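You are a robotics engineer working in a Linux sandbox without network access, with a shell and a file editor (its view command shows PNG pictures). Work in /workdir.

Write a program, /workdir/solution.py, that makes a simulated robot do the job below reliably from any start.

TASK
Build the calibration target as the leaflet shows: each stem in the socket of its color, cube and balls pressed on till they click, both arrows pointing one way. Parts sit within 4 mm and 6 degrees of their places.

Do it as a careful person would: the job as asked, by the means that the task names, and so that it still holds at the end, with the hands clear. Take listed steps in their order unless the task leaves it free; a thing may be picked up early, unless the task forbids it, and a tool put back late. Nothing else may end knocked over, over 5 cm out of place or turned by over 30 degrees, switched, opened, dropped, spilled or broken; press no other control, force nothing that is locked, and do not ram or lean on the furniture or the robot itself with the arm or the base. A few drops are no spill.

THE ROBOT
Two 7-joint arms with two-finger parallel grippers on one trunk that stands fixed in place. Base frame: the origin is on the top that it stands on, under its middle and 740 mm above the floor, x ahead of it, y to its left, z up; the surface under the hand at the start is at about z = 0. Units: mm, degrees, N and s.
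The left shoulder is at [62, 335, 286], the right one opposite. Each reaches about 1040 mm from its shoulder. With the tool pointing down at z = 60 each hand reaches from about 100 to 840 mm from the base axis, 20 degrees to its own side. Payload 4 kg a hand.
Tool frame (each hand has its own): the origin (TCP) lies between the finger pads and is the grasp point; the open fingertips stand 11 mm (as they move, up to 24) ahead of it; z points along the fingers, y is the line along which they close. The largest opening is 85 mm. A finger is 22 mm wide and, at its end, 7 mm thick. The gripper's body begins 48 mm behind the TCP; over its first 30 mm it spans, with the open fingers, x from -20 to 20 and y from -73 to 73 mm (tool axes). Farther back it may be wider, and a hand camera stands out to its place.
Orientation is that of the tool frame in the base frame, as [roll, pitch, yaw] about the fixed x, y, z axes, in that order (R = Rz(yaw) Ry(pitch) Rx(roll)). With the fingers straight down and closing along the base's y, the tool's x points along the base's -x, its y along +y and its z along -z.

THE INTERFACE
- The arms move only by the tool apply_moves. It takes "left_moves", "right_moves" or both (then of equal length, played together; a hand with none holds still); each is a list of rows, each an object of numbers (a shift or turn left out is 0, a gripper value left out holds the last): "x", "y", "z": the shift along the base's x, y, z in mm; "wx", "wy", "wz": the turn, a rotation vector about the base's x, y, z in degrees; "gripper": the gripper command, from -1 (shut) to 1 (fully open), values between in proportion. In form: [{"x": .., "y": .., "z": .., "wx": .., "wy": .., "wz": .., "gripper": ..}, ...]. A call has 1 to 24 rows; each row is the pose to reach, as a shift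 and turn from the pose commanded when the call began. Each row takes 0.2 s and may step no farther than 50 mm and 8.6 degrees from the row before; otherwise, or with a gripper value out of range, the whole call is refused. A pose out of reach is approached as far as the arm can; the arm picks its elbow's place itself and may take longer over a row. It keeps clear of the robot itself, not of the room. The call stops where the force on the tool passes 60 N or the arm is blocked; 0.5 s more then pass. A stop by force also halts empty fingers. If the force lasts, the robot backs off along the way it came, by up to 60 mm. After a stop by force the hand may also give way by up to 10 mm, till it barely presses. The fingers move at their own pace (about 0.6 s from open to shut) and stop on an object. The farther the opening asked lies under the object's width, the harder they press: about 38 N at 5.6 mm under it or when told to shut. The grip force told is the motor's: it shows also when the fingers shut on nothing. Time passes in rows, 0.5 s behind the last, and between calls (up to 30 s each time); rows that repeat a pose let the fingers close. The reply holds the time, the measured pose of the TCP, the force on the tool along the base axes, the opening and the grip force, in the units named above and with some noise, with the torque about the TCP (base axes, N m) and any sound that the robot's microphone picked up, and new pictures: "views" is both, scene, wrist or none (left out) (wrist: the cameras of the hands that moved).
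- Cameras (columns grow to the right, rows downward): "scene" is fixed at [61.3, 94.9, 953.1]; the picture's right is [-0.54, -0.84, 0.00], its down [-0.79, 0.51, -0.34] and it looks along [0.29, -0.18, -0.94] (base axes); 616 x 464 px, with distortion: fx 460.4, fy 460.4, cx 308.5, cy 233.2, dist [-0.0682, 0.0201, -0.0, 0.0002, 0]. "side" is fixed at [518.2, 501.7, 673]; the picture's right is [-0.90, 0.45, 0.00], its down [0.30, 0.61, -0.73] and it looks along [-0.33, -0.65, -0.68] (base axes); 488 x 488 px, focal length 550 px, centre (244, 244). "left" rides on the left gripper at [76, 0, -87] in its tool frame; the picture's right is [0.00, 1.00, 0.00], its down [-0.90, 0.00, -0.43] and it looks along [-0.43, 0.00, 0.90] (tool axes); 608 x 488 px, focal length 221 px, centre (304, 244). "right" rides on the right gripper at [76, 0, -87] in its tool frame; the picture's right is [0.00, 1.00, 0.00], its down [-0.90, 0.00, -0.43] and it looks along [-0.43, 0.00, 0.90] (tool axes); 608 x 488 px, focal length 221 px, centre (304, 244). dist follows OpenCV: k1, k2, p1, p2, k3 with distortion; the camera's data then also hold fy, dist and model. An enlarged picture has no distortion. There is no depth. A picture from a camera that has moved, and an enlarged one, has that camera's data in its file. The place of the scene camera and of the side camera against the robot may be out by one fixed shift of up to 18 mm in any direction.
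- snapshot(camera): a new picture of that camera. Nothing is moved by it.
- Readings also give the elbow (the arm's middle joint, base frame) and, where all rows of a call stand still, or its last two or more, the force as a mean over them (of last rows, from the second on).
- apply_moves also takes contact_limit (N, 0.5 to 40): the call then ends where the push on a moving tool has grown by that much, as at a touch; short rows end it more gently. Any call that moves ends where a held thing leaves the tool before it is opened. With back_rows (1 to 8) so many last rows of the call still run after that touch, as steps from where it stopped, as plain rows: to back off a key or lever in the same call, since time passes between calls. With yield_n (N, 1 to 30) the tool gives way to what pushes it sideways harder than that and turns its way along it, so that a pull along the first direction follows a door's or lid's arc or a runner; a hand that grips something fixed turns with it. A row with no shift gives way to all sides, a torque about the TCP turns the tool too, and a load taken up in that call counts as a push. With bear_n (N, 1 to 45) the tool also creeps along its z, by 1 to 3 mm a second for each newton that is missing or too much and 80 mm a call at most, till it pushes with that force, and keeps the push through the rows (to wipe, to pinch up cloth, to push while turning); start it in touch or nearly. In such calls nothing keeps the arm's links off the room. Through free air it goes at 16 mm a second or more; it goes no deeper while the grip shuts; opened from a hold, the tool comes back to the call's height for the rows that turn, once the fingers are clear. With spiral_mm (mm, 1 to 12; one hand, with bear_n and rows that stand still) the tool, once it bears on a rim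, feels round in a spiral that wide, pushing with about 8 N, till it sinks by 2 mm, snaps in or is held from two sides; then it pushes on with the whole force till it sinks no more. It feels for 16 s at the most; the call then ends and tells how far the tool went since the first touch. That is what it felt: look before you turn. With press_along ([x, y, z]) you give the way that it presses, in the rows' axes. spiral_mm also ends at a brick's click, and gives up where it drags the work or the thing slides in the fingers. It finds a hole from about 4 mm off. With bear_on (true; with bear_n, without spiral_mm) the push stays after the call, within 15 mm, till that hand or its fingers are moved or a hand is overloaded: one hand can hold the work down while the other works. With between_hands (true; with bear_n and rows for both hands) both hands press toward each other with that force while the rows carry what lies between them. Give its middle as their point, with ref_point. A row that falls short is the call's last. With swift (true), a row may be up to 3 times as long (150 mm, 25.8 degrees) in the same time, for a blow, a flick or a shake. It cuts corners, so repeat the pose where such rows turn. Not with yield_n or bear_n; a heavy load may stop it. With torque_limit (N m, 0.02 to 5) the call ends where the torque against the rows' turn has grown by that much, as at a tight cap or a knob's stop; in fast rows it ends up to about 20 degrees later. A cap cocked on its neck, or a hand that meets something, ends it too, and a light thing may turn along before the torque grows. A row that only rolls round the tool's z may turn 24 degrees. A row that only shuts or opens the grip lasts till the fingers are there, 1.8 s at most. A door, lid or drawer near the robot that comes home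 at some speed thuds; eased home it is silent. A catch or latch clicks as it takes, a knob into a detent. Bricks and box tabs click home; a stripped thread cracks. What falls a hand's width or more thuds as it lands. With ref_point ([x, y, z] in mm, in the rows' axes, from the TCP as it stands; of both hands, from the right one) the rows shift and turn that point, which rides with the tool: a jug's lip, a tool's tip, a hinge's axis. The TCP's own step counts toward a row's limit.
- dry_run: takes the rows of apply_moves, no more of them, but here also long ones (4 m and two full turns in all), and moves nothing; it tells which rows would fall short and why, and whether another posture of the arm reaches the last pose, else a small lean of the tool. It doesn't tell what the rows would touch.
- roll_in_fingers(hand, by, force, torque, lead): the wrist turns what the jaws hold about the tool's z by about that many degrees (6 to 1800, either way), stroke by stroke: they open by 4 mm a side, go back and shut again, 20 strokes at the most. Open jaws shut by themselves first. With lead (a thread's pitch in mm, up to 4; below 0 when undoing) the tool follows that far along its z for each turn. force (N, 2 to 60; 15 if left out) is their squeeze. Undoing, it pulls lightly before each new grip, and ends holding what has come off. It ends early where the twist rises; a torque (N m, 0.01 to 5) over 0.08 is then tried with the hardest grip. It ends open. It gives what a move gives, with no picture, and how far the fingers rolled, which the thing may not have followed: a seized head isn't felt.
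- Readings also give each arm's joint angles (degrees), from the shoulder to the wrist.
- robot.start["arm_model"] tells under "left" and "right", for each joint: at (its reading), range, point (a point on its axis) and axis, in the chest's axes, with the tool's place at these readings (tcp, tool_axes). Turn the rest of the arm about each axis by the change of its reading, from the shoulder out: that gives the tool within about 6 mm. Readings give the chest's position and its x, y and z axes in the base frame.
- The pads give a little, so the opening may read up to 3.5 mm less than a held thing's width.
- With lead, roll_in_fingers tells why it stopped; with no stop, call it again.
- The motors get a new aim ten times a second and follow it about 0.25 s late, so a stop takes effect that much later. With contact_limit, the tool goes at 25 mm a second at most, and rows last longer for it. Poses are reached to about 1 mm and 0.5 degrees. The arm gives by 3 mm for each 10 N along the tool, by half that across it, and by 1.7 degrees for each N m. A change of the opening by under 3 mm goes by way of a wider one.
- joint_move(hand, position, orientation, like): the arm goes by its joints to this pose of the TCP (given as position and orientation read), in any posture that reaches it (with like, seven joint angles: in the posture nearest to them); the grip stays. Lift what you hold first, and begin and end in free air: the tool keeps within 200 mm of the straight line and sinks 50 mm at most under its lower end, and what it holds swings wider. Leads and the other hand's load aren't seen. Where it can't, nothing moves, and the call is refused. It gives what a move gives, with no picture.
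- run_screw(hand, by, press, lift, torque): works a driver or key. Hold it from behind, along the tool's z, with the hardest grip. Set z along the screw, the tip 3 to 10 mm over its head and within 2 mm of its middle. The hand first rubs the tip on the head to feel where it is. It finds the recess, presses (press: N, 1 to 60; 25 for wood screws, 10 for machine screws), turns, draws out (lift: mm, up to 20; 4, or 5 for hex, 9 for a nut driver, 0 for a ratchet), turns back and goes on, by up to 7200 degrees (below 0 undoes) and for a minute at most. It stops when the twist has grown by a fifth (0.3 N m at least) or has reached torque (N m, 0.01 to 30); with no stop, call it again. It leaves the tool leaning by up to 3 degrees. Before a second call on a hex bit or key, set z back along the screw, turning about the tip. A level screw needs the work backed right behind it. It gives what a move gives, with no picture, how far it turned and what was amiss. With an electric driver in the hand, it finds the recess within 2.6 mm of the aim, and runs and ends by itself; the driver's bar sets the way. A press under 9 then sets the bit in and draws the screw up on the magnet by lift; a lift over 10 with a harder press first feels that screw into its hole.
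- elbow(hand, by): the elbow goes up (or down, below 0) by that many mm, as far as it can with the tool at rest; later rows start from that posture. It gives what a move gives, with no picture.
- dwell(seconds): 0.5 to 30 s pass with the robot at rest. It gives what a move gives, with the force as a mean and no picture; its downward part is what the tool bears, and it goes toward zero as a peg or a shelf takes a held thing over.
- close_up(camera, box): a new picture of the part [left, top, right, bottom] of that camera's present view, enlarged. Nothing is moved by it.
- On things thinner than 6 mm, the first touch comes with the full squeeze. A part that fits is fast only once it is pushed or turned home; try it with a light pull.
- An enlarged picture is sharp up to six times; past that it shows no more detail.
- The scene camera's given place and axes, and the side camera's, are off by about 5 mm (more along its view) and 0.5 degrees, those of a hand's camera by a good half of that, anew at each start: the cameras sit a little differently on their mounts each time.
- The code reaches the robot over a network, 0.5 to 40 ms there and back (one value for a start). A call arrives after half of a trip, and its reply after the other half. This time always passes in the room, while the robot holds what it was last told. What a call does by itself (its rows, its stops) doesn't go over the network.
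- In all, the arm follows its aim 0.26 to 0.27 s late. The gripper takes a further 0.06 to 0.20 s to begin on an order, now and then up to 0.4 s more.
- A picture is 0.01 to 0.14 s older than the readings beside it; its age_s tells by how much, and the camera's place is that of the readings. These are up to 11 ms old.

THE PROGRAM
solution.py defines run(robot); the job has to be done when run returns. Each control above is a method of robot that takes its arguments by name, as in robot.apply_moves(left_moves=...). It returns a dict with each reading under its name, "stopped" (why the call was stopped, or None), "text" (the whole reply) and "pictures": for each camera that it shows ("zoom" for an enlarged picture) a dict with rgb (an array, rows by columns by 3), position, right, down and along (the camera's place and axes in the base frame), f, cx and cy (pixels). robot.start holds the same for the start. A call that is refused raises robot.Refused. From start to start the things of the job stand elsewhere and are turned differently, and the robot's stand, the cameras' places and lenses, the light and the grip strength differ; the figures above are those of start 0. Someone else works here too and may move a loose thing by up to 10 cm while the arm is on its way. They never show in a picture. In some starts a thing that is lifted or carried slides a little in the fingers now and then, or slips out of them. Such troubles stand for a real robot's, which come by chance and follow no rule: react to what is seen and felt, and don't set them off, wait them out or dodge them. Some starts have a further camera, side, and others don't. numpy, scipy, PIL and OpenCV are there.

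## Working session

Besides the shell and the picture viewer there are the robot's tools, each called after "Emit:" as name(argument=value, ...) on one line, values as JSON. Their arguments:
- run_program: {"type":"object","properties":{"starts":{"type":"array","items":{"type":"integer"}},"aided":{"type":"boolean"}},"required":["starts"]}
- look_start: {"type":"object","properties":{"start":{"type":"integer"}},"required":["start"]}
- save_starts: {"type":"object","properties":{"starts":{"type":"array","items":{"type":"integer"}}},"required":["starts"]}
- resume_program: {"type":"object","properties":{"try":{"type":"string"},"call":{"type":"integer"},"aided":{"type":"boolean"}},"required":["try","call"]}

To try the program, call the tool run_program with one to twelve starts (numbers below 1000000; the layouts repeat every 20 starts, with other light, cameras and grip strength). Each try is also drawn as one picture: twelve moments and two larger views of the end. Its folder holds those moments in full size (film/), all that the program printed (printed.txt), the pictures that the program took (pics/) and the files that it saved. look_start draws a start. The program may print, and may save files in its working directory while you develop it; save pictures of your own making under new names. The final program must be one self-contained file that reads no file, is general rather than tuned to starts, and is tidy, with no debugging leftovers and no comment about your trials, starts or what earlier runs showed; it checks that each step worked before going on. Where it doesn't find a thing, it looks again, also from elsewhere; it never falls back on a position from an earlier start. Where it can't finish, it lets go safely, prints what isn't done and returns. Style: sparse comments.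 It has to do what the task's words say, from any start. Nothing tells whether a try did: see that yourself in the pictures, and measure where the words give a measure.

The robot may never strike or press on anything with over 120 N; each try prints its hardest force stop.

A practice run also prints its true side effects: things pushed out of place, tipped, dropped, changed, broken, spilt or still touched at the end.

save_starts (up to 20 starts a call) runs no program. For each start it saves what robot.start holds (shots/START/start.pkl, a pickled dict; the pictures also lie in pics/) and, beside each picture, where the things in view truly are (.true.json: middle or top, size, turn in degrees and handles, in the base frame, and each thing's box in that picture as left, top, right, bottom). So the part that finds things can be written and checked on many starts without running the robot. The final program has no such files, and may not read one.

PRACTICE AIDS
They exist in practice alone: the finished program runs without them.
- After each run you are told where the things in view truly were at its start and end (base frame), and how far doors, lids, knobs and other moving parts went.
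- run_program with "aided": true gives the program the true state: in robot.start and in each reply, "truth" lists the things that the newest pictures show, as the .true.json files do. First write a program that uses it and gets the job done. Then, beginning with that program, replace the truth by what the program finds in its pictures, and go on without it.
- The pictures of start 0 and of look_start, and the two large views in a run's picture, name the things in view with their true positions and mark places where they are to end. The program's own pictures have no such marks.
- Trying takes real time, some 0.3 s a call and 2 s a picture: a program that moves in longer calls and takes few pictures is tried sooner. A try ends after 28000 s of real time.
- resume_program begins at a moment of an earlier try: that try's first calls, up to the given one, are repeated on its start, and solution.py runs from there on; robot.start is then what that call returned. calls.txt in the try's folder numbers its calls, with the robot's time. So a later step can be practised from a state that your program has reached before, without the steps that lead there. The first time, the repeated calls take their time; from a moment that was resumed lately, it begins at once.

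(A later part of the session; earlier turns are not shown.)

```bash
cd /workdir; ls dev; cat dev/build.sh; wc -l dev/src/*
```

```text
build.sh
dl.sh
e1.py
e2.py
e3.py
e4.py
e5.py
e6.py
e7.py
ed.py
ends.png
final_041.py
first.py
geo1.py
geo2.py
geo3.py
geo4.py
harvest.py
hs.py
kin.py
lint.py
log.txt
m.png
m1.png
mkcubes.py
mkraw314.py
mkresume.py
mont.py
old_20_arm.py
p1.py
p10.py
p11.py
p12.py
p13.py
p14.py
p15.py
p16.py
p17.py
p2.py
p3.py
p4.py
p5.py
p6.py
p7.py
p8.py
p9.py
raw.py
replay.py
retries.png
scenes0.png
scenes12.png
scenes18.png
scenes6.png
sets
sol.py
src
src_011
src_017
src_018
src_019
src_020
src_028
src_029
src_036
src_038
src_040
src_041
src_044
sumry.sh
t1.py
t10.py
t11.py
t12.py
t13.py
t14.py
t15.py
t16.py
t17.py
t18.py
t19.py
t2.py
t20.py
t21.py
t22.py
t23.py
t24.py
t25.py
t26.py
t27.py
t28.py
t29.py
t3.py
t30.py
t31.py
t32.py
t33.py
t34.py
t35.py
t36.py
t4.py
t40.py
t41.py
t42.py
t43.py
t44.py
t45.py
t46.py
t47.py
t48.py
t49.py
t5.py
t50.py
t6.py
t7.py
t8.py
t9.py
tr.py
viz.py
xl2.py
xlib.py
#!/bin/bash
# build.sh [files...]  -> solution.py ; no args = program + debug + recorder ; "drop" = also drops parts ; "final" = program alone
cd /workdir
if [ "$1" = final ]; then cat dev/src/[0-5]*.py > solution.py
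elif [ "$1" = drop ]; then cat dev/src/[0-5]*.py dev/src/80_debug.py dev/src/85_drop.py.txt dev/src/90_record.py > solution.py
elif [ $# = 0 ]; then cat dev/src/[0-5]*.py dev/src/80_debug.py dev/src/90_record.py > solution.py
else cat dev/src/[0-5]*.py "$@" dev/src/90_record.py > solution.py; fi
cat dev/src/[0-5]*.py > dev/sol.py
python3 -m py_compile solution.py
  112 dev/src/00_head.py
  311 dev/src/10_vision.py
  214 dev/src/15_find.py
  215 dev/src/20_arm.py
  246 dev/src/30_parts.py
  726 dev/src/40_job.py
   61 dev/src/80_debug.py
   32 dev/src/85_drop.py.txt
   24 dev/src/90_record.py
 1941 total
```

```bash
cd /workdir; cat dev/src/85_drop.py.txt; ./dev/build.sh drop; md5sum solution.py; cat dev/src/00_head.py dev/src/20_arm.py
```

```text
# ---- dev only: drop parts on purpose
_DROP = {'rng': None, 'count': None, 'done': set(), 'job': None}
_take_part = Part.take
def _take2(part, arm, frame, home):
    _take_part(part, arm, frame, home)
    if _DROP['rng'] is None: _DROP['rng'] = np.random.default_rng(int(abs(arm.pose[0, 3]) * 10 + abs(arm.pose[1, 3]) * 1000))
    rng = _DROP['rng']
    if part.name not in _DROP['done'] and rng.random() < 0.5:
        _DROP['count'] = int(rng.choice([0, 0, 1, 2, 2, 2, 3, 4])); _DROP['part'] = part
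    _DROP['done'].add(part.name)
Part.take = _take2
_rows = Arm.rows
_play = Arm.play
def _play2(arm, poses, width=None, **options):
    if _DROP['count'] is not None and _DROP['part'].arm is arm and width is None:
        if _DROP['count'] == 0:
            _DROP['count'] = None
            poses = poses[:int(_DROP['rng'].integers(len(poses))) + 1]
            poses = (poses + poses[-1:] * 3)[-24:]
            rows = arm.rows(poses); key = arm.name + '_moves'
            for r in rows[key][-4:-2]: r['gripper'] = 2 * (arm.width + 8) / 85 - 1
            for r in rows[key][-2:]: r['gripper'] = -1
            arm.take(arm.robot.apply_moves(**rows)); arm.aim = arm.pose
            _log('DROP', _DROP['part'].name, _p(arm.pose), arm.width)
            raise Trouble('(dropped on purpose)')
        _DROP['count'] -= 1
    return _play(arm, poses, width, **options)
Arm.play = _play2
def print(*a):
    _bi.print('[%.0f]' % _NOW[0], *a, file=_LOG, flush=True)
    if str(a[0]).startswith(('Not done', 'The target')): _bi.print(*a)
374953518dff4ec8994b52b5251404a9  solution.py
"""Builds the calibration target in the leaflet's order: cube, stems, balls.

Units are mm, degrees and N. A pose is a 4x4 matrix in the robot's base frame.
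"""
import math
import re
from collections import Counter
from contextlib import suppress
from functools import lru_cache, partial
from heapq import heappop, heappush
from itertools import cycle, islice, product
from operator import itemgetter

import cv2
import numpy as np
from scipy.spatial.transform import Rotation

# The base: origin on the table under its middle, x along its arrow.
DISC_RADIUS, DISC_TOP = 88.0, 13.0
SOCKET_RADIUS, SOCKET_BORE, SOCKET_TOP = 11.0, 4.2, 32.0
SOCKETS = {"blue": (-48, -50), "green": (-52, 46), "yellow": (34, 60), "red": (40, -56)}
POST_TOP, PEG_TOP = 34.0, 46.0

# The parts: origin in the middle of the lower end, z up, the cube's x along its arrow.
CUBE_SIDE, CUBE_BORE = 40.0, 10.4
STEM_LENGTH = {"blue": 124.0, "green": 104.0, "yellow": 84.0, "red": 64.0}
STEM_RADIUS, FOOT_RADIUS, FOOT_LENGTH, PIN_RADIUS, PIN_LENGTH = 5.92, 4.0, 16.0, 3.0, 8.0
HOLDER_TOP = 22.0
BALL_RADIUS, BALL_MIDDLE, COLLAR_RADIUS = 12.5, 18.5, 9.0

FLOORS = (0.0, DISC_TOP, HOLDER_TOP)
UPRIGHT = 8.0
X, Y, Z = np.eye(3)


class Trouble(Exception):
    """A step did not work; it may be tried again."""


# ---------------------------------------------------------------- geometry

def pose(position=(0, 0, 0), axes=np.eye(3)):
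    result = np.eye(4)
    result[:3, :3], result[:3, 3] = axes, position
    return result


def shift(x=0.0, y=0.0, z=0.0):
    return pose((x, y, z))


def turn(x=0.0, y=0.0, z=0.0):
    return pose(axes=Rotation.from_rotvec([x, y, z], degrees=True).as_matrix())


def nudge(step):
    return shift(*step[:3]) @ turn(*step[3:])


def inverse(frame):
    return pose(-frame[:3, 3] @ frame[:3, :3], frame[:3, :3].T)


def apply(frame, points):
    return np.asarray(points, float) @ frame[:3, :3].T + frame[:3, 3]


def difference(start, end):
    """Shift and rotation vector, along the base axes, that lead from start to end."""
    spin = Rotation.from_matrix(end[:3, :3] @ start[:3, :3].T).as_rotvec(degrees=True)
    return np.r_[end[:3, 3] - start[:3, 3], spin]


def gap(start, end):
    step = difference(start, end)
    return np.linalg.norm(step[:3]), np.linalg.norm(step[3:])


def unit(vectors):
    return vectors / np.maximum(np.linalg.norm(vectors, axis=-1, keepdims=True), 1e-9)


def wrap(angle):
    return (angle + 180) % 360 - 180


def heading(vector):
    return math.degrees(math.atan2(vector[1], vector[0]))


def slant_of(direction):
    return math.degrees(math.acos(np.clip(direction[2], -1, 1)))


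def lean(frame):
    return slant_of(frame[:3, 2])


def slanted(point, yaw, slant):
    """A frame whose z leans by slant toward the direction yaw."""
    return pose(point) @ turn(z=yaw) @ turn(y=slant)


def flat(point, yaw=0.0, z=0.0):
    return shift(point[0], point[1], z) @ turn(z=yaw)


def hand_pose(point, yaw, pitch=0.0):
    """Fingers down, camera on the side that yaw names; pitch leans the wrist to that side."""
    return slanted(point, yaw, pitch) @ turn(x=180)


# ---------------------------------------------------------------- the arms

CAMERA_AXES = Rotation.from_matrix([[0, -0.9028, -0.4301], [1, 0, 0], [0, -0.4301, 0.9028]]).as_matrix()
CAMERA_MOUNT = pose((76.3, 0, -86.7), CAMERA_AXES)
ROW_KEYS, MOST_ROWS = ("x", "y", "z", "wx", "wy", "wz"), 24
FULL_WIDTH, WRIST_LENGTH = 85.0, 309.5
PARK_POSTURE = [-8, 7, 0, 86, 0, 87, 99]
TIPS, FINGERS = 12, 18


def block(*ranges):
    return list(product(*(np.linspace(low, high, math.ceil((high - low) / 14) + 1) for low, high in ranges)))


# Palm, camera, the two boxes on the wrist and the wrist itself.
HAND_BODY = np.vstack([block((-20, 20), (-60, 60), (-78, -48)), block((63, 97), (-17, 17), (-116, -82)),
                       block((-55, -36), (-18, 18), (-120, -80)), block((40, 75), (-45, 45), (-160, -140)),
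                       *(ring(z * Z, 38.0 if z > -150 else 45.0, 0, 18)[:, :3] for z in range(-98, -300, -15))])


@lru_cache
def hand_points(width):
    """Points on a hand with that opening, in the tool frame; the first TIPS lie on its fingertips."""
    inner, tip = width / 2, math.sqrt(57 ** 2 - ((width - 12) / 2) ** 2) - 32.7
    fingers = [(11, inner, tip), (11, inner + 7, tip), (11, inner + 14, 5)]
    knuckles = np.array([fingers[-1], (18, inner + 30, -20), (18, inner / 2 + 48, -45), (20, 70, -68)])
    links = np.vstack([knuckles[1:], (knuckles[1:] + knuckles[:-1]) / 2])
    points = [(a * x, b * y, z) for edges, count in ((fingers, 3), (links, 5))
              for x, y, z in edges for a in np.linspace(1, -1, count) for b in (1, -1)]
    return np.vstack([points, HAND_BODY])


def twist_between(start, end):
    """The turn about the vertical that brings start nearest to end."""
    _, _, z, w = Rotation.from_matrix(end[:3, :3] @ start[:3, :3].T).as_quat()
    return wrap(2 * math.degrees(math.atan2(z, w)))


def blend(start, end, share, twist):
    rest = difference(start, turn(z=-twist) @ end)[3:]
    axes = (turn(z=share * twist) @ turn(*share * rest) @ start)[:3, :3]
    return pose(start[:3, 3] + share * (end[:3, 3] - start[:3, 3]), axes)


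def glide(start, end, speed, twist):
    """Row poses that ease in and out; speed is in mm per row."""
    angle = abs(twist) + gap(start, turn(z=-twist) @ end)[1]
    length = max(gap(start, end)[0] / speed, angle / 8.3)
    steps = [0.5, 0.4, 0.12] if length > 0.3 else [1.0]
    while sum(steps) < length:
        steps.insert(1, 1.0)
    return [blend(start, end, share, twist) for share in np.cumsum(steps) / sum(steps)]


def raised(frame, z):
    return shift(z=max(0.0, z - frame[2, 3])) @ frame


class Arm:
    def __init__(self, robot, name, readings, over_table):
        self.robot, self.name, self.readings = robot, name, readings
        self.side = 1 if name == "left" else -1
        chest = pose(readings["chest position"], np.array(readings["chest axes"]).T)
        self.shoulder = apply(chest, robot.start["arm_model"][name]["point"][1])
        self.park = over_table(hand_pose((420, 380 * self.side, 380), -90 * self.side))
        self.mount, self.balance = CAMERA_MOUNT, 1.0
        self.aim = self.pose
        self.sounds = []

    @property
    def pose(self):
        axes = Rotation.from_euler("xyz", self.readings[f"{self.name}_orientation"], degrees=True).as_matrix()
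        return pose(self.readings[f"{self.name}_position"], axes)

    @property
    def width(self):
        return float(self.readings[f"{self.name}_width"])

    @property
    def force(self):
        return np.array(self.readings[f"{self.name}_wrist_force"], float)

    def to_wrist(self, tool):
        return apply(tool, -WRIST_LENGTH * Z) - self.shoulder

    def wind(self, tool):
        """Roughly the angle of the last joint."""
        return wrap(heading(tool[:3, 0]) - heading(self.to_wrist(tool)))

    def twist(self, start, end):
        """The turn about the vertical that keeps the last joint off its ends."""
        shortest = twist_between(start, end)
        swing = wrap(heading(self.to_wrist(end)) - heading(self.to_wrist(start)))
        if abs(shortest) < 15 and abs(swing) < 15:
            return shortest
        return shortest + 360 * round((self.wind(end) - self.wind(start) + swing - shortest) / 360)

    def sweep(self, start, end):
        """Close-set poses on the way from start to end."""
        twist = self.twist(start, end)
        distance, angle = gap(start, end)
        shares = np.linspace(0, 1, int(distance / 20 + max(abs(twist), angle) / 15) + 2)
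        return [blend(start, end, share, twist) for share in shares]

    def strain(self, tool):
        """A cost that grows as the hand leans and as the arm nears its limits."""
        reach, wind, tilt = np.linalg.norm(self.to_wrist(tool)), abs(self.wind(tool)), 180 - lean(tool)
        if not 248 < reach < 728 or wind > 160 or tilt > 62:
            return math.inf
        return (max(0, 290 - reach, reach - 620) / 4) ** 2 + (max(0, wind - 60) / 6) ** 2 + tilt * (8 + tilt / 5)

    def take(self, reply):
        self.readings.update(reply)
        for line in reply["text"].lower().splitlines():
            if line.startswith("heard"):
                self.sounds += re.findall("snap|click|pop", line)

    @property
    def popped(self):
        return self.sounds[-1:] == ["pop"]

    def rows(self, poses, width=None):
        grip = {} if width is None else {"gripper": float(np.clip(2 * width / FULL_WIDTH - 1, -1, 1))}
        rows, spin = [], np.zeros(3)
        for frame in poses:
            step = difference(self.aim, frame)
            # A turn past half a round must go on the same way.
            step[3:] = spin = min(step[3:], step[3:] - 360 * unit(step[3:]), key=lambda way: np.linalg.norm(way - spin))
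            rows.append(dict(zip(ROW_KEYS, step.tolist()), **grip))
        return {f"{self.name}_moves": rows}

    def play(self, poses, width=None, **options):
        """One call; gives why it was stopped, if it was."""
        self.take(self.robot.apply_moves(**self.rows(poses, width), **options))
        distance, angle = gap(poses[-1], self.pose)
        self.aim = poses[-1] if distance < 1.8 and angle < 1.0 and not self.readings["stopped"] else self.pose
        return self.readings["stopped"]

    def move(self, target, speed=45.0, width=None, **options):
        for _ in range(5):
            poses = glide(self.aim, target, speed, self.twist(self.aim, target))
            poses = poses if len(poses) <= MOST_ROWS else poses[:16]
            if self.play(poses, width, **options):
                raise Trouble(f"the {self.name} arm was stopped: {self.readings['stopped']}")
            if np.linalg.norm(self.force) > 15:
                self.play([pose(np.clip(0.4 * self.force, -20, 20)) @ self.pose] * 2)
                raise Trouble(f"the {self.name} hand has met something")
            distance, angle = gap(target, self.pose)
            if distance < 2.5 and angle < 1.5:
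                return
            if "out of reach" in self.readings["text"] and max(gap(poses[-1], self.pose)) > 4:
                break
        raise Trouble(f"the {self.name} arm falls short")

    def settle(self, target):
        """Takes out what is left of the error across the way down."""
        for _ in range(3):
            error = difference(self.pose, target)[:3]
            if np.hypot(*error[:2]) > 0.5:
                self.play([pose(0.6 * error) @ self.aim] * 2)

    def push(self, depth, force):
        """Slowly down until the push has grown by that force."""
        drops = np.linspace(0, depth, min(MOST_ROWS, int(depth / 1.5) + 1) + 1)[1:]
        return self.play([shift(z=-drop) @ self.aim for drop in drops], contact_limit=force)

    def can_follow(self, waypoints):
        sweeps = [self.sweep(*leg) for leg in zip([self.aim, *waypoints], waypoints)]
        stride = sum(map(len, sweeps)) // (MOST_ROWS - len(sweeps)) + 1
        poses = [frame for sweep in sweeps for frame in sweep[:0:-stride][::-1]]
        try:
            return "fall short" not in self.robot.dry_run(**self.rows(poses))["text"]
        except self.robot.Refused:
            return False

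    def swing_to_park(self):
        """Goes by the joints, which also brings the arm into its usual posture."""
        with suppress(Trouble):
            self.move(raised(self.aim, self.park[2, 3]))
        angles = Rotation.from_matrix(self.park[:3, :3]).as_euler("xyz", degrees=True)
        with suppress(self.robot.Refused):
            self.take(self.robot.joint_move(hand=self.name, position=self.park[:3, 3].tolist(),
                                            orientation=angles.tolist(), like=PARK_POSTURE))
            self.aim = self.pose

    @property
    def parked(self):
        return gap(self.pose, self.park)[0] < 10

    @property
    def wound_up(self):
        return max(np.abs(self.readings[f"{self.name}_joint angles"][:5:2])) > (50 if self.parked else 115)

    def near_park(self, points):
        """Whether any of the points is where this hand waits."""
        offsets = points - self.park[:3, 3]
        return ((np.hypot(*offsets[:, :2].T) < 130) & (offsets[:, 2] > -55)).any()

    def grip(self, width):
        self.play([self.aim] * 2, width)

    def look(self, point=None, radius=0.0):
        """A picture of the hand's camera, enlarged around the point if one is given."""
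        if point is None:
            picture = self.robot.snapshot(camera=self.name)["pictures"][self.name]
        else:
            wide = View(self.robot.start["pictures"][self.name], self.pose @ self.mount)
            half = np.maximum(1.15 * radius * wide.scale(point), wide.size / 12)
            middle = wide.project(point)
            box = np.r_[np.clip(middle - half, 0, wide.size - 40), np.clip(middle + half, 40, wide.size)]
            picture = self.robot.close_up(camera=self.name, box=box.round().astype(int).tolist())["pictures"]["zoom"]
        tool = pose(self.pose[:3, 3], View.given_frame(picture)[:3, :3] @ CAMERA_AXES.T)
        return View(picture, tool @ self.mount, self.balance)
```

```bash
cd /workdir; cat dev/src/30_parts.py
```

```text
# ---------------------------------------------------------------- the parts

PITCHES = (0, 12, -12, 22, -22, 33, -33, 45, -45)
STEEP_PITCHES = (57, -57)


class Part:
    """A part is gripped at the height hold, which then lies depth ahead of the TCP; it sinks in by stroke."""

    spins = range(0, 360, 15)
    clicks = stands = True
    least_support = 0.5

    def __init__(self, name, seat):
        self.name, self.seat = name, seat
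        self.pose = self.home = self.arm = self.held = self.gripped = None
        self.failed_grasps, self.surroundings = [], np.zeros((0, 4))
        self.doubtful = self.done = False
        self.tries = 0

    @property
    def opening(self):
        return self.span + 10 if self.doubtful else self.width + 23

    @property
    def give(self):
        """How far closing fingers may shift and turn it."""
        return np.minimum(self.slack, 0.6) if lean(self.pose) < UPRIGHT else (0.6, 0.6, 0.2, 0.3, 0.3, 1.0)

    def take(self, arm, frame, home):
        self.arm, self.held, self.gripped, self.home = arm, inverse(arm.pose) @ frame, arm.width, home
        self.surroundings, self.tries = self.surroundings[:0], 0

    def middle(self, frame):
        return apply(frame, self.height / 2 * Z)

    def spine(self):
        return np.linspace(0, self.height, int(self.height / 14) + 2)[:, None] * Z

    def columns(self):
        points = apply(self.pose, self.spine())
        tops = points[:, 2] + self.radius * (lean(self.pose) > 30)
        return np.c_[points[:, :2], np.full(len(points), self.radius), tops]

    def hull(self):
        """Points on the part's outside."""
        return np.vstack([self.spine() + self.radius * side for side in (X, Y, -X, -Y)])

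    def headings(self, frame, _loosely):
        return range(0, 360, 15) if lean(frame) < UPRIGHT else heading(frame[:3, 2]) + np.array([0, 180])

    def holds(self, _loosely):
        """Heights on the part, each with a sidestep of the pads and a depth."""
        return [(self.hold, 0, self.depth)]

    def grasps(self, frame, loosely=False):
        """Hand poses round the part in that pose; a loose grasp need only serve to move it."""
        tips = hand_points(self.width)[:TIPS]
        pitches = PITCHES + STEEP_PITCHES if loosely else PITCHES
        for (hold, sidestep, depth), yaw, pitch in product(self.holds(loosely), self.headings(frame, loosely), pitches):
            point = apply(frame, hold * Z)
            floor = frame[2, 3] + 2.5 if lean(frame) < UPRIGHT else max(point[2] - self.width / 2, 0) + 1.5
            tool = hand_pose(point, yaw, pitch) @ shift(x=sidestep, z=-depth)
            yield shift(z=max(0, floor - apply(tool, tips)[:, 2].min())) @ tool

    def lying(self, point, yaw):
        return slanted((*point, self.width / 2), yaw, 90) @ shift(z=-self.hold)

    def find_fallen(self, overviews):
        return find_pale_things(overviews, self.hold, self.radius)

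    def attitudes(self, place):
        return [place]

    def resting(self, view, guess):
        """The upright pose near the guess that fits the picture best, and its support."""
        return search([view], self.shown, self.attitudes(guess), self.slack, 6, 2, self.hold * Z)

    def shown(self, eye):
        return self.outline(eye)

    def recognise(self, views, spot, seat):
        """The pose near the spot, in any attitude, that fits the pictures best, and its support."""
        guesses, fits = self.guesses(views, spot, seat), []
        for guess in (likeliest(views, self.outline, guesses, 0.6, 12) if guesses else []) + [seat]:
            outline = self.shown if lean(guess) < UPRIGHT else self.outline
            frame, support = locate(views, outline, guess, (2, 2, 2, 4, 4, 4), 2.0, pose(apply(guess, self.hold * Z)))
            fits.append((support, frame, outline))
        _, frame, outline = max(fits, key=lambda found: found[0])
        return frame, np.median([locate([view], outline, frame, (0.4, 0.4, 0.4, 1, 1, 1), 1.0)[1] for view in views])

    def close_up(self, arm, frame):
        return arm.look(apply(frame, 0.6 * self.height * Z), max(self.view_radius, 0.45 * self.height))


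class Cube(Part):
    width = span = height = CUBE_SIDE
    radius, hold, depth, stroke = 26.0, 20.0, 12.0, PEG_TOP - POST_TOP
    spins, seat_view = (0,), 95
    slack, play, view_radius = (3, 3, 0, 0, 0, 5), (0.5, 0.5, 3, 1, 1, 2), 40
    outline = staticmethod(cube_outline)
    find = staticmethod(find_cubes)

    def __init__(self):
        super().__init__("cube", shift(z=POST_TOP))

    def headings(self, frame, _loosely):
        axis = min(frame[:3, :3].T, key=lambda direction: abs(direction[2]))
        return heading(axis) + np.arange(0, 360, 90)

    def attitudes(self, place):
        return [place @ turn(z=yaw) for yaw in range(0, 360, 90)]

    def resting(self, view, guess):
        frame, support = super().resting(view, guess)
        return frame, min(support, share_on_edges(view, lambda eye: CUBE_ARROW, frame @ shift(z=CUBE_SIDE + 0.3)))

    def guesses(self, views, spot, _seat):
        """Poses it may have near the spot: first its upper face is found."""
        heights = [spot[2] + self.hold] + [floor + CUBE_SIDE for floor in FLOORS[:2]]
        level = [flat(spot, yaw, z) for z in heights for yaw in range(0, 90, 10)]
        leaning = [slanted((*spot[:2], CUBE_SIDE + 5), yaw, 25) for yaw in range(0, 360, 10)]
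        faces = [search(views, lambda eye: pattern, guesses, (3, 3, 5, 10, 10, 5), 20, 4)[0]
                 for pattern, guesses in product((CODE_SQUARE, CUBE_BOTTOM), (level, leaning))]
        return [face @ shift(z=-self.hold) @ pose(axes=axes) @ shift(z=-self.hold)
                for face, axes in product(faces, Rotation.create_group("O").as_matrix())]


class Stem(Part):
    width = span = 2 * STEM_RADIUS
    radius, depth, stroke = STEM_RADIUS, 4.5, FOOT_LENGTH
    clicks, stands, seat_view = False, False, 50
    slack, play, view_radius = (3, 3, 0, 0.5, 0.5, 0), (0.5, 0.5, 2, 0.4, 0.4, 0), 35

    def __init__(self, colour):
        super().__init__(f"{colour} stem", shift(*SOCKETS[colour], SOCKET_TOP - FOOT_LENGTH))
        self.colour, self.height = colour, STEM_LENGTH[colour]
        self.hold = self.height - 22.5

    def outline(self, eye):
        return stem_outline(self.height, eye)

    def shown(self, eye):
        return stem_outline(self.height, eye, FOOT_LENGTH + 1)

    def find(self, overviews):
        return find_stems(overviews, self.colour)

    def find_fallen(self, overviews):
        return find_fallen_stems(overviews, self.colour)

    def holds(self, loosely):
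        heights = np.arange(self.height - 14, 3, -9) if loosely else [self.hold]
        return [(hold, 0, self.depth) for hold in heights]

    def guesses(self, views, spot, seat):
        """Poses it may have near the spot, along the line of points that all views show in its colour."""
        steps = np.arange(-100, 100, 2.0)
        points = np.stack(np.meshgrid(spot[0] + steps, spot[1] + steps, np.arange(-8, 140, 2.0)), -1)
        points = points.reshape(len(steps) ** 2, -1, 3)
        votes = np.min([view.sample(view.project(points), coloured(view, self.colour)) for view in views], 0)
        in_socket = (np.linalg.norm(points[..., :2] - seat[:2, 3], axis=-1) < 18) & (points[..., 2] < SOCKET_TOP + 12)
        points = points[(votes > 0.5) & ~in_socket]
        if len(points) < 20:
            return []
        pairs = np.random.default_rng(0).choice(points, (200, 2))
        lines = [np.linalg.norm(np.cross(points - a, unit(b - a + 1e-6)), axis=1) for a, b in pairs]
        body = points[max(lines, key=lambda off: (off < 4).sum()) < 13]
        middle = body.mean(0)
        axis = np.linalg.svd(body - middle, full_matrices=False)[2][0]
        rough = [slanted(middle, heading(axis) + yaw, slant_of(axis) + slant)
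                 for yaw, slant in product((0, -6, 6), (0, -8, 8, -16, 16))]
        rough += [slanted((*middle[:2], floor + STEM_RADIUS), heading(axis), 90) for floor in (*FLOORS, SOCKET_TOP)]
        half = (self.height - FOOT_LENGTH - PIN_LENGTH) / 2 - 3
        frame, _ = search(views, lambda eye: flanks(eye, STEM_RADIUS, -half, half, 24), rough, (3, 3, 5, 5, 5, 5), 2, 2)
        middle, axis = frame[:3, 3], frame[:3, 2]
        return [slanted(middle, heading(way), slant_of(way)) @ shift(z=along - self.height / 2)
                for way in (axis, -axis) for along in np.arange(-45, 45.1, 1.5)]


class Ball(Part):
    width = 2 * BALL_RADIUS
    span = height = BALL_MIDDLE + BALL_RADIUS
    radius, hold, depth, stroke = BALL_RADIUS, BALL_MIDDLE, 9.0, PIN_LENGTH
    slack, play, view_radius = (3, 3, 0, 0, 0, 0), (0.7, 0.7, 3, 1, 1, 0), 28
    seat_view, lying_slant, least_support = 32, 78.5, 0.55
    outline = staticmethod(ball_outline)
    find = staticmethod(find_balls)

    def __init__(self, stem):
        super().__init__(f"ball on the {stem.name}", stem.seat @ shift(z=stem.height - PIN_LENGTH))
        self.stem = stem

    def holds(self, loosely):
        if loosely:
            return list(product([self.height / 2], (0, 4, -4), (self.depth, 16)))
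        return super().holds(loosely)

    def headings(self, frame, loosely):
        return range(0, 360, 15) if loosely else super().headings(frame, loosely)

    def lying(self, point, yaw):
        """One that stands on its head is only tipped so far that it topples."""
        slant = max(self.lying_slant, lean(self.pose) - 45)
        return slanted((*point, BALL_RADIUS), yaw, slant) @ shift(z=-BALL_MIDDLE)

    def guesses(self, views, spot, _seat):
        """Poses it may have near the spot: first its sphere is found."""
        heights = [spot[2] + 3] + [floor + rise for floor in FLOORS for rise in (BALL_RADIUS, BALL_MIDDLE)]
        steps = np.arange(-30, 30.1, 1.5)
        middle = find_sphere(views, np.array(list(product(spot[0] + steps, spot[1] + steps, heights))))
        middle, _ = locate(views, partial(sphere_outline, middle=0 * Z), pose(middle), (1, 1, 3, 0, 0, 0), 1.5)
        standing = min(abs(middle[2, 3] - BALL_MIDDLE - floor) for floor in FLOORS) < 2
        attitudes = [(0, 0)] * int(standing) + list(product(range(0, 360, 10), (45, self.lying_slant, 110, 145)))
        frames = [slanted(middle[:3, 3], yaw, slant) for yaw, slant in attitudes]
        frames += [shift(x, y) @ slanted((*middle[:2, 3], floor + BALL_RADIUS), 0, 180)
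                   for floor, x, y in product(FLOORS, *[np.arange(-6, 6.1, 1.5)] * 2)]
        return [frame @ shift(z=-BALL_MIDDLE) for frame in frames]


def overlaps(points, columns):
    """For each point and column: how far the point lies inside the column's side and under its top."""
    low, high = points[:, :2].min(0) - 50, points[:, :2].max(0) + 50
    reach = np.linalg.norm(np.clip(columns[:, :2], low, high) - columns[:, :2], axis=1)
    near = columns[reach < columns[:, 2]]
    side = near[:, 2] - np.hypot(points[:, :1] - near[:, 0], points[:, 1:2] - near[:, 1])
    return side, near[:, 3] - points[:, 2:]


def intrusion(points, columns):
    """How deep each of a hand's points lies in the columns; all but the fingertips keep off the table too."""
    depth = np.minimum(*overlaps(points, columns)).max(1, initial=-99)
    depth[TIPS:] = np.maximum(depth[TIPS:], 5 - points[TIPS:, 2])
    return depth


def crowding(depth):
    return (np.clip(np.sort(depth)[-8:] + 12, 0, 40) ** 2).sum() / 4


def headroom(points, columns, margin=18.0):
    """How far the points have to rise to clear the columns."""
    side, under = overlaps(points, columns)
    return max(under[side > -margin].max(initial=-99), -points[:, 2].min())
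```

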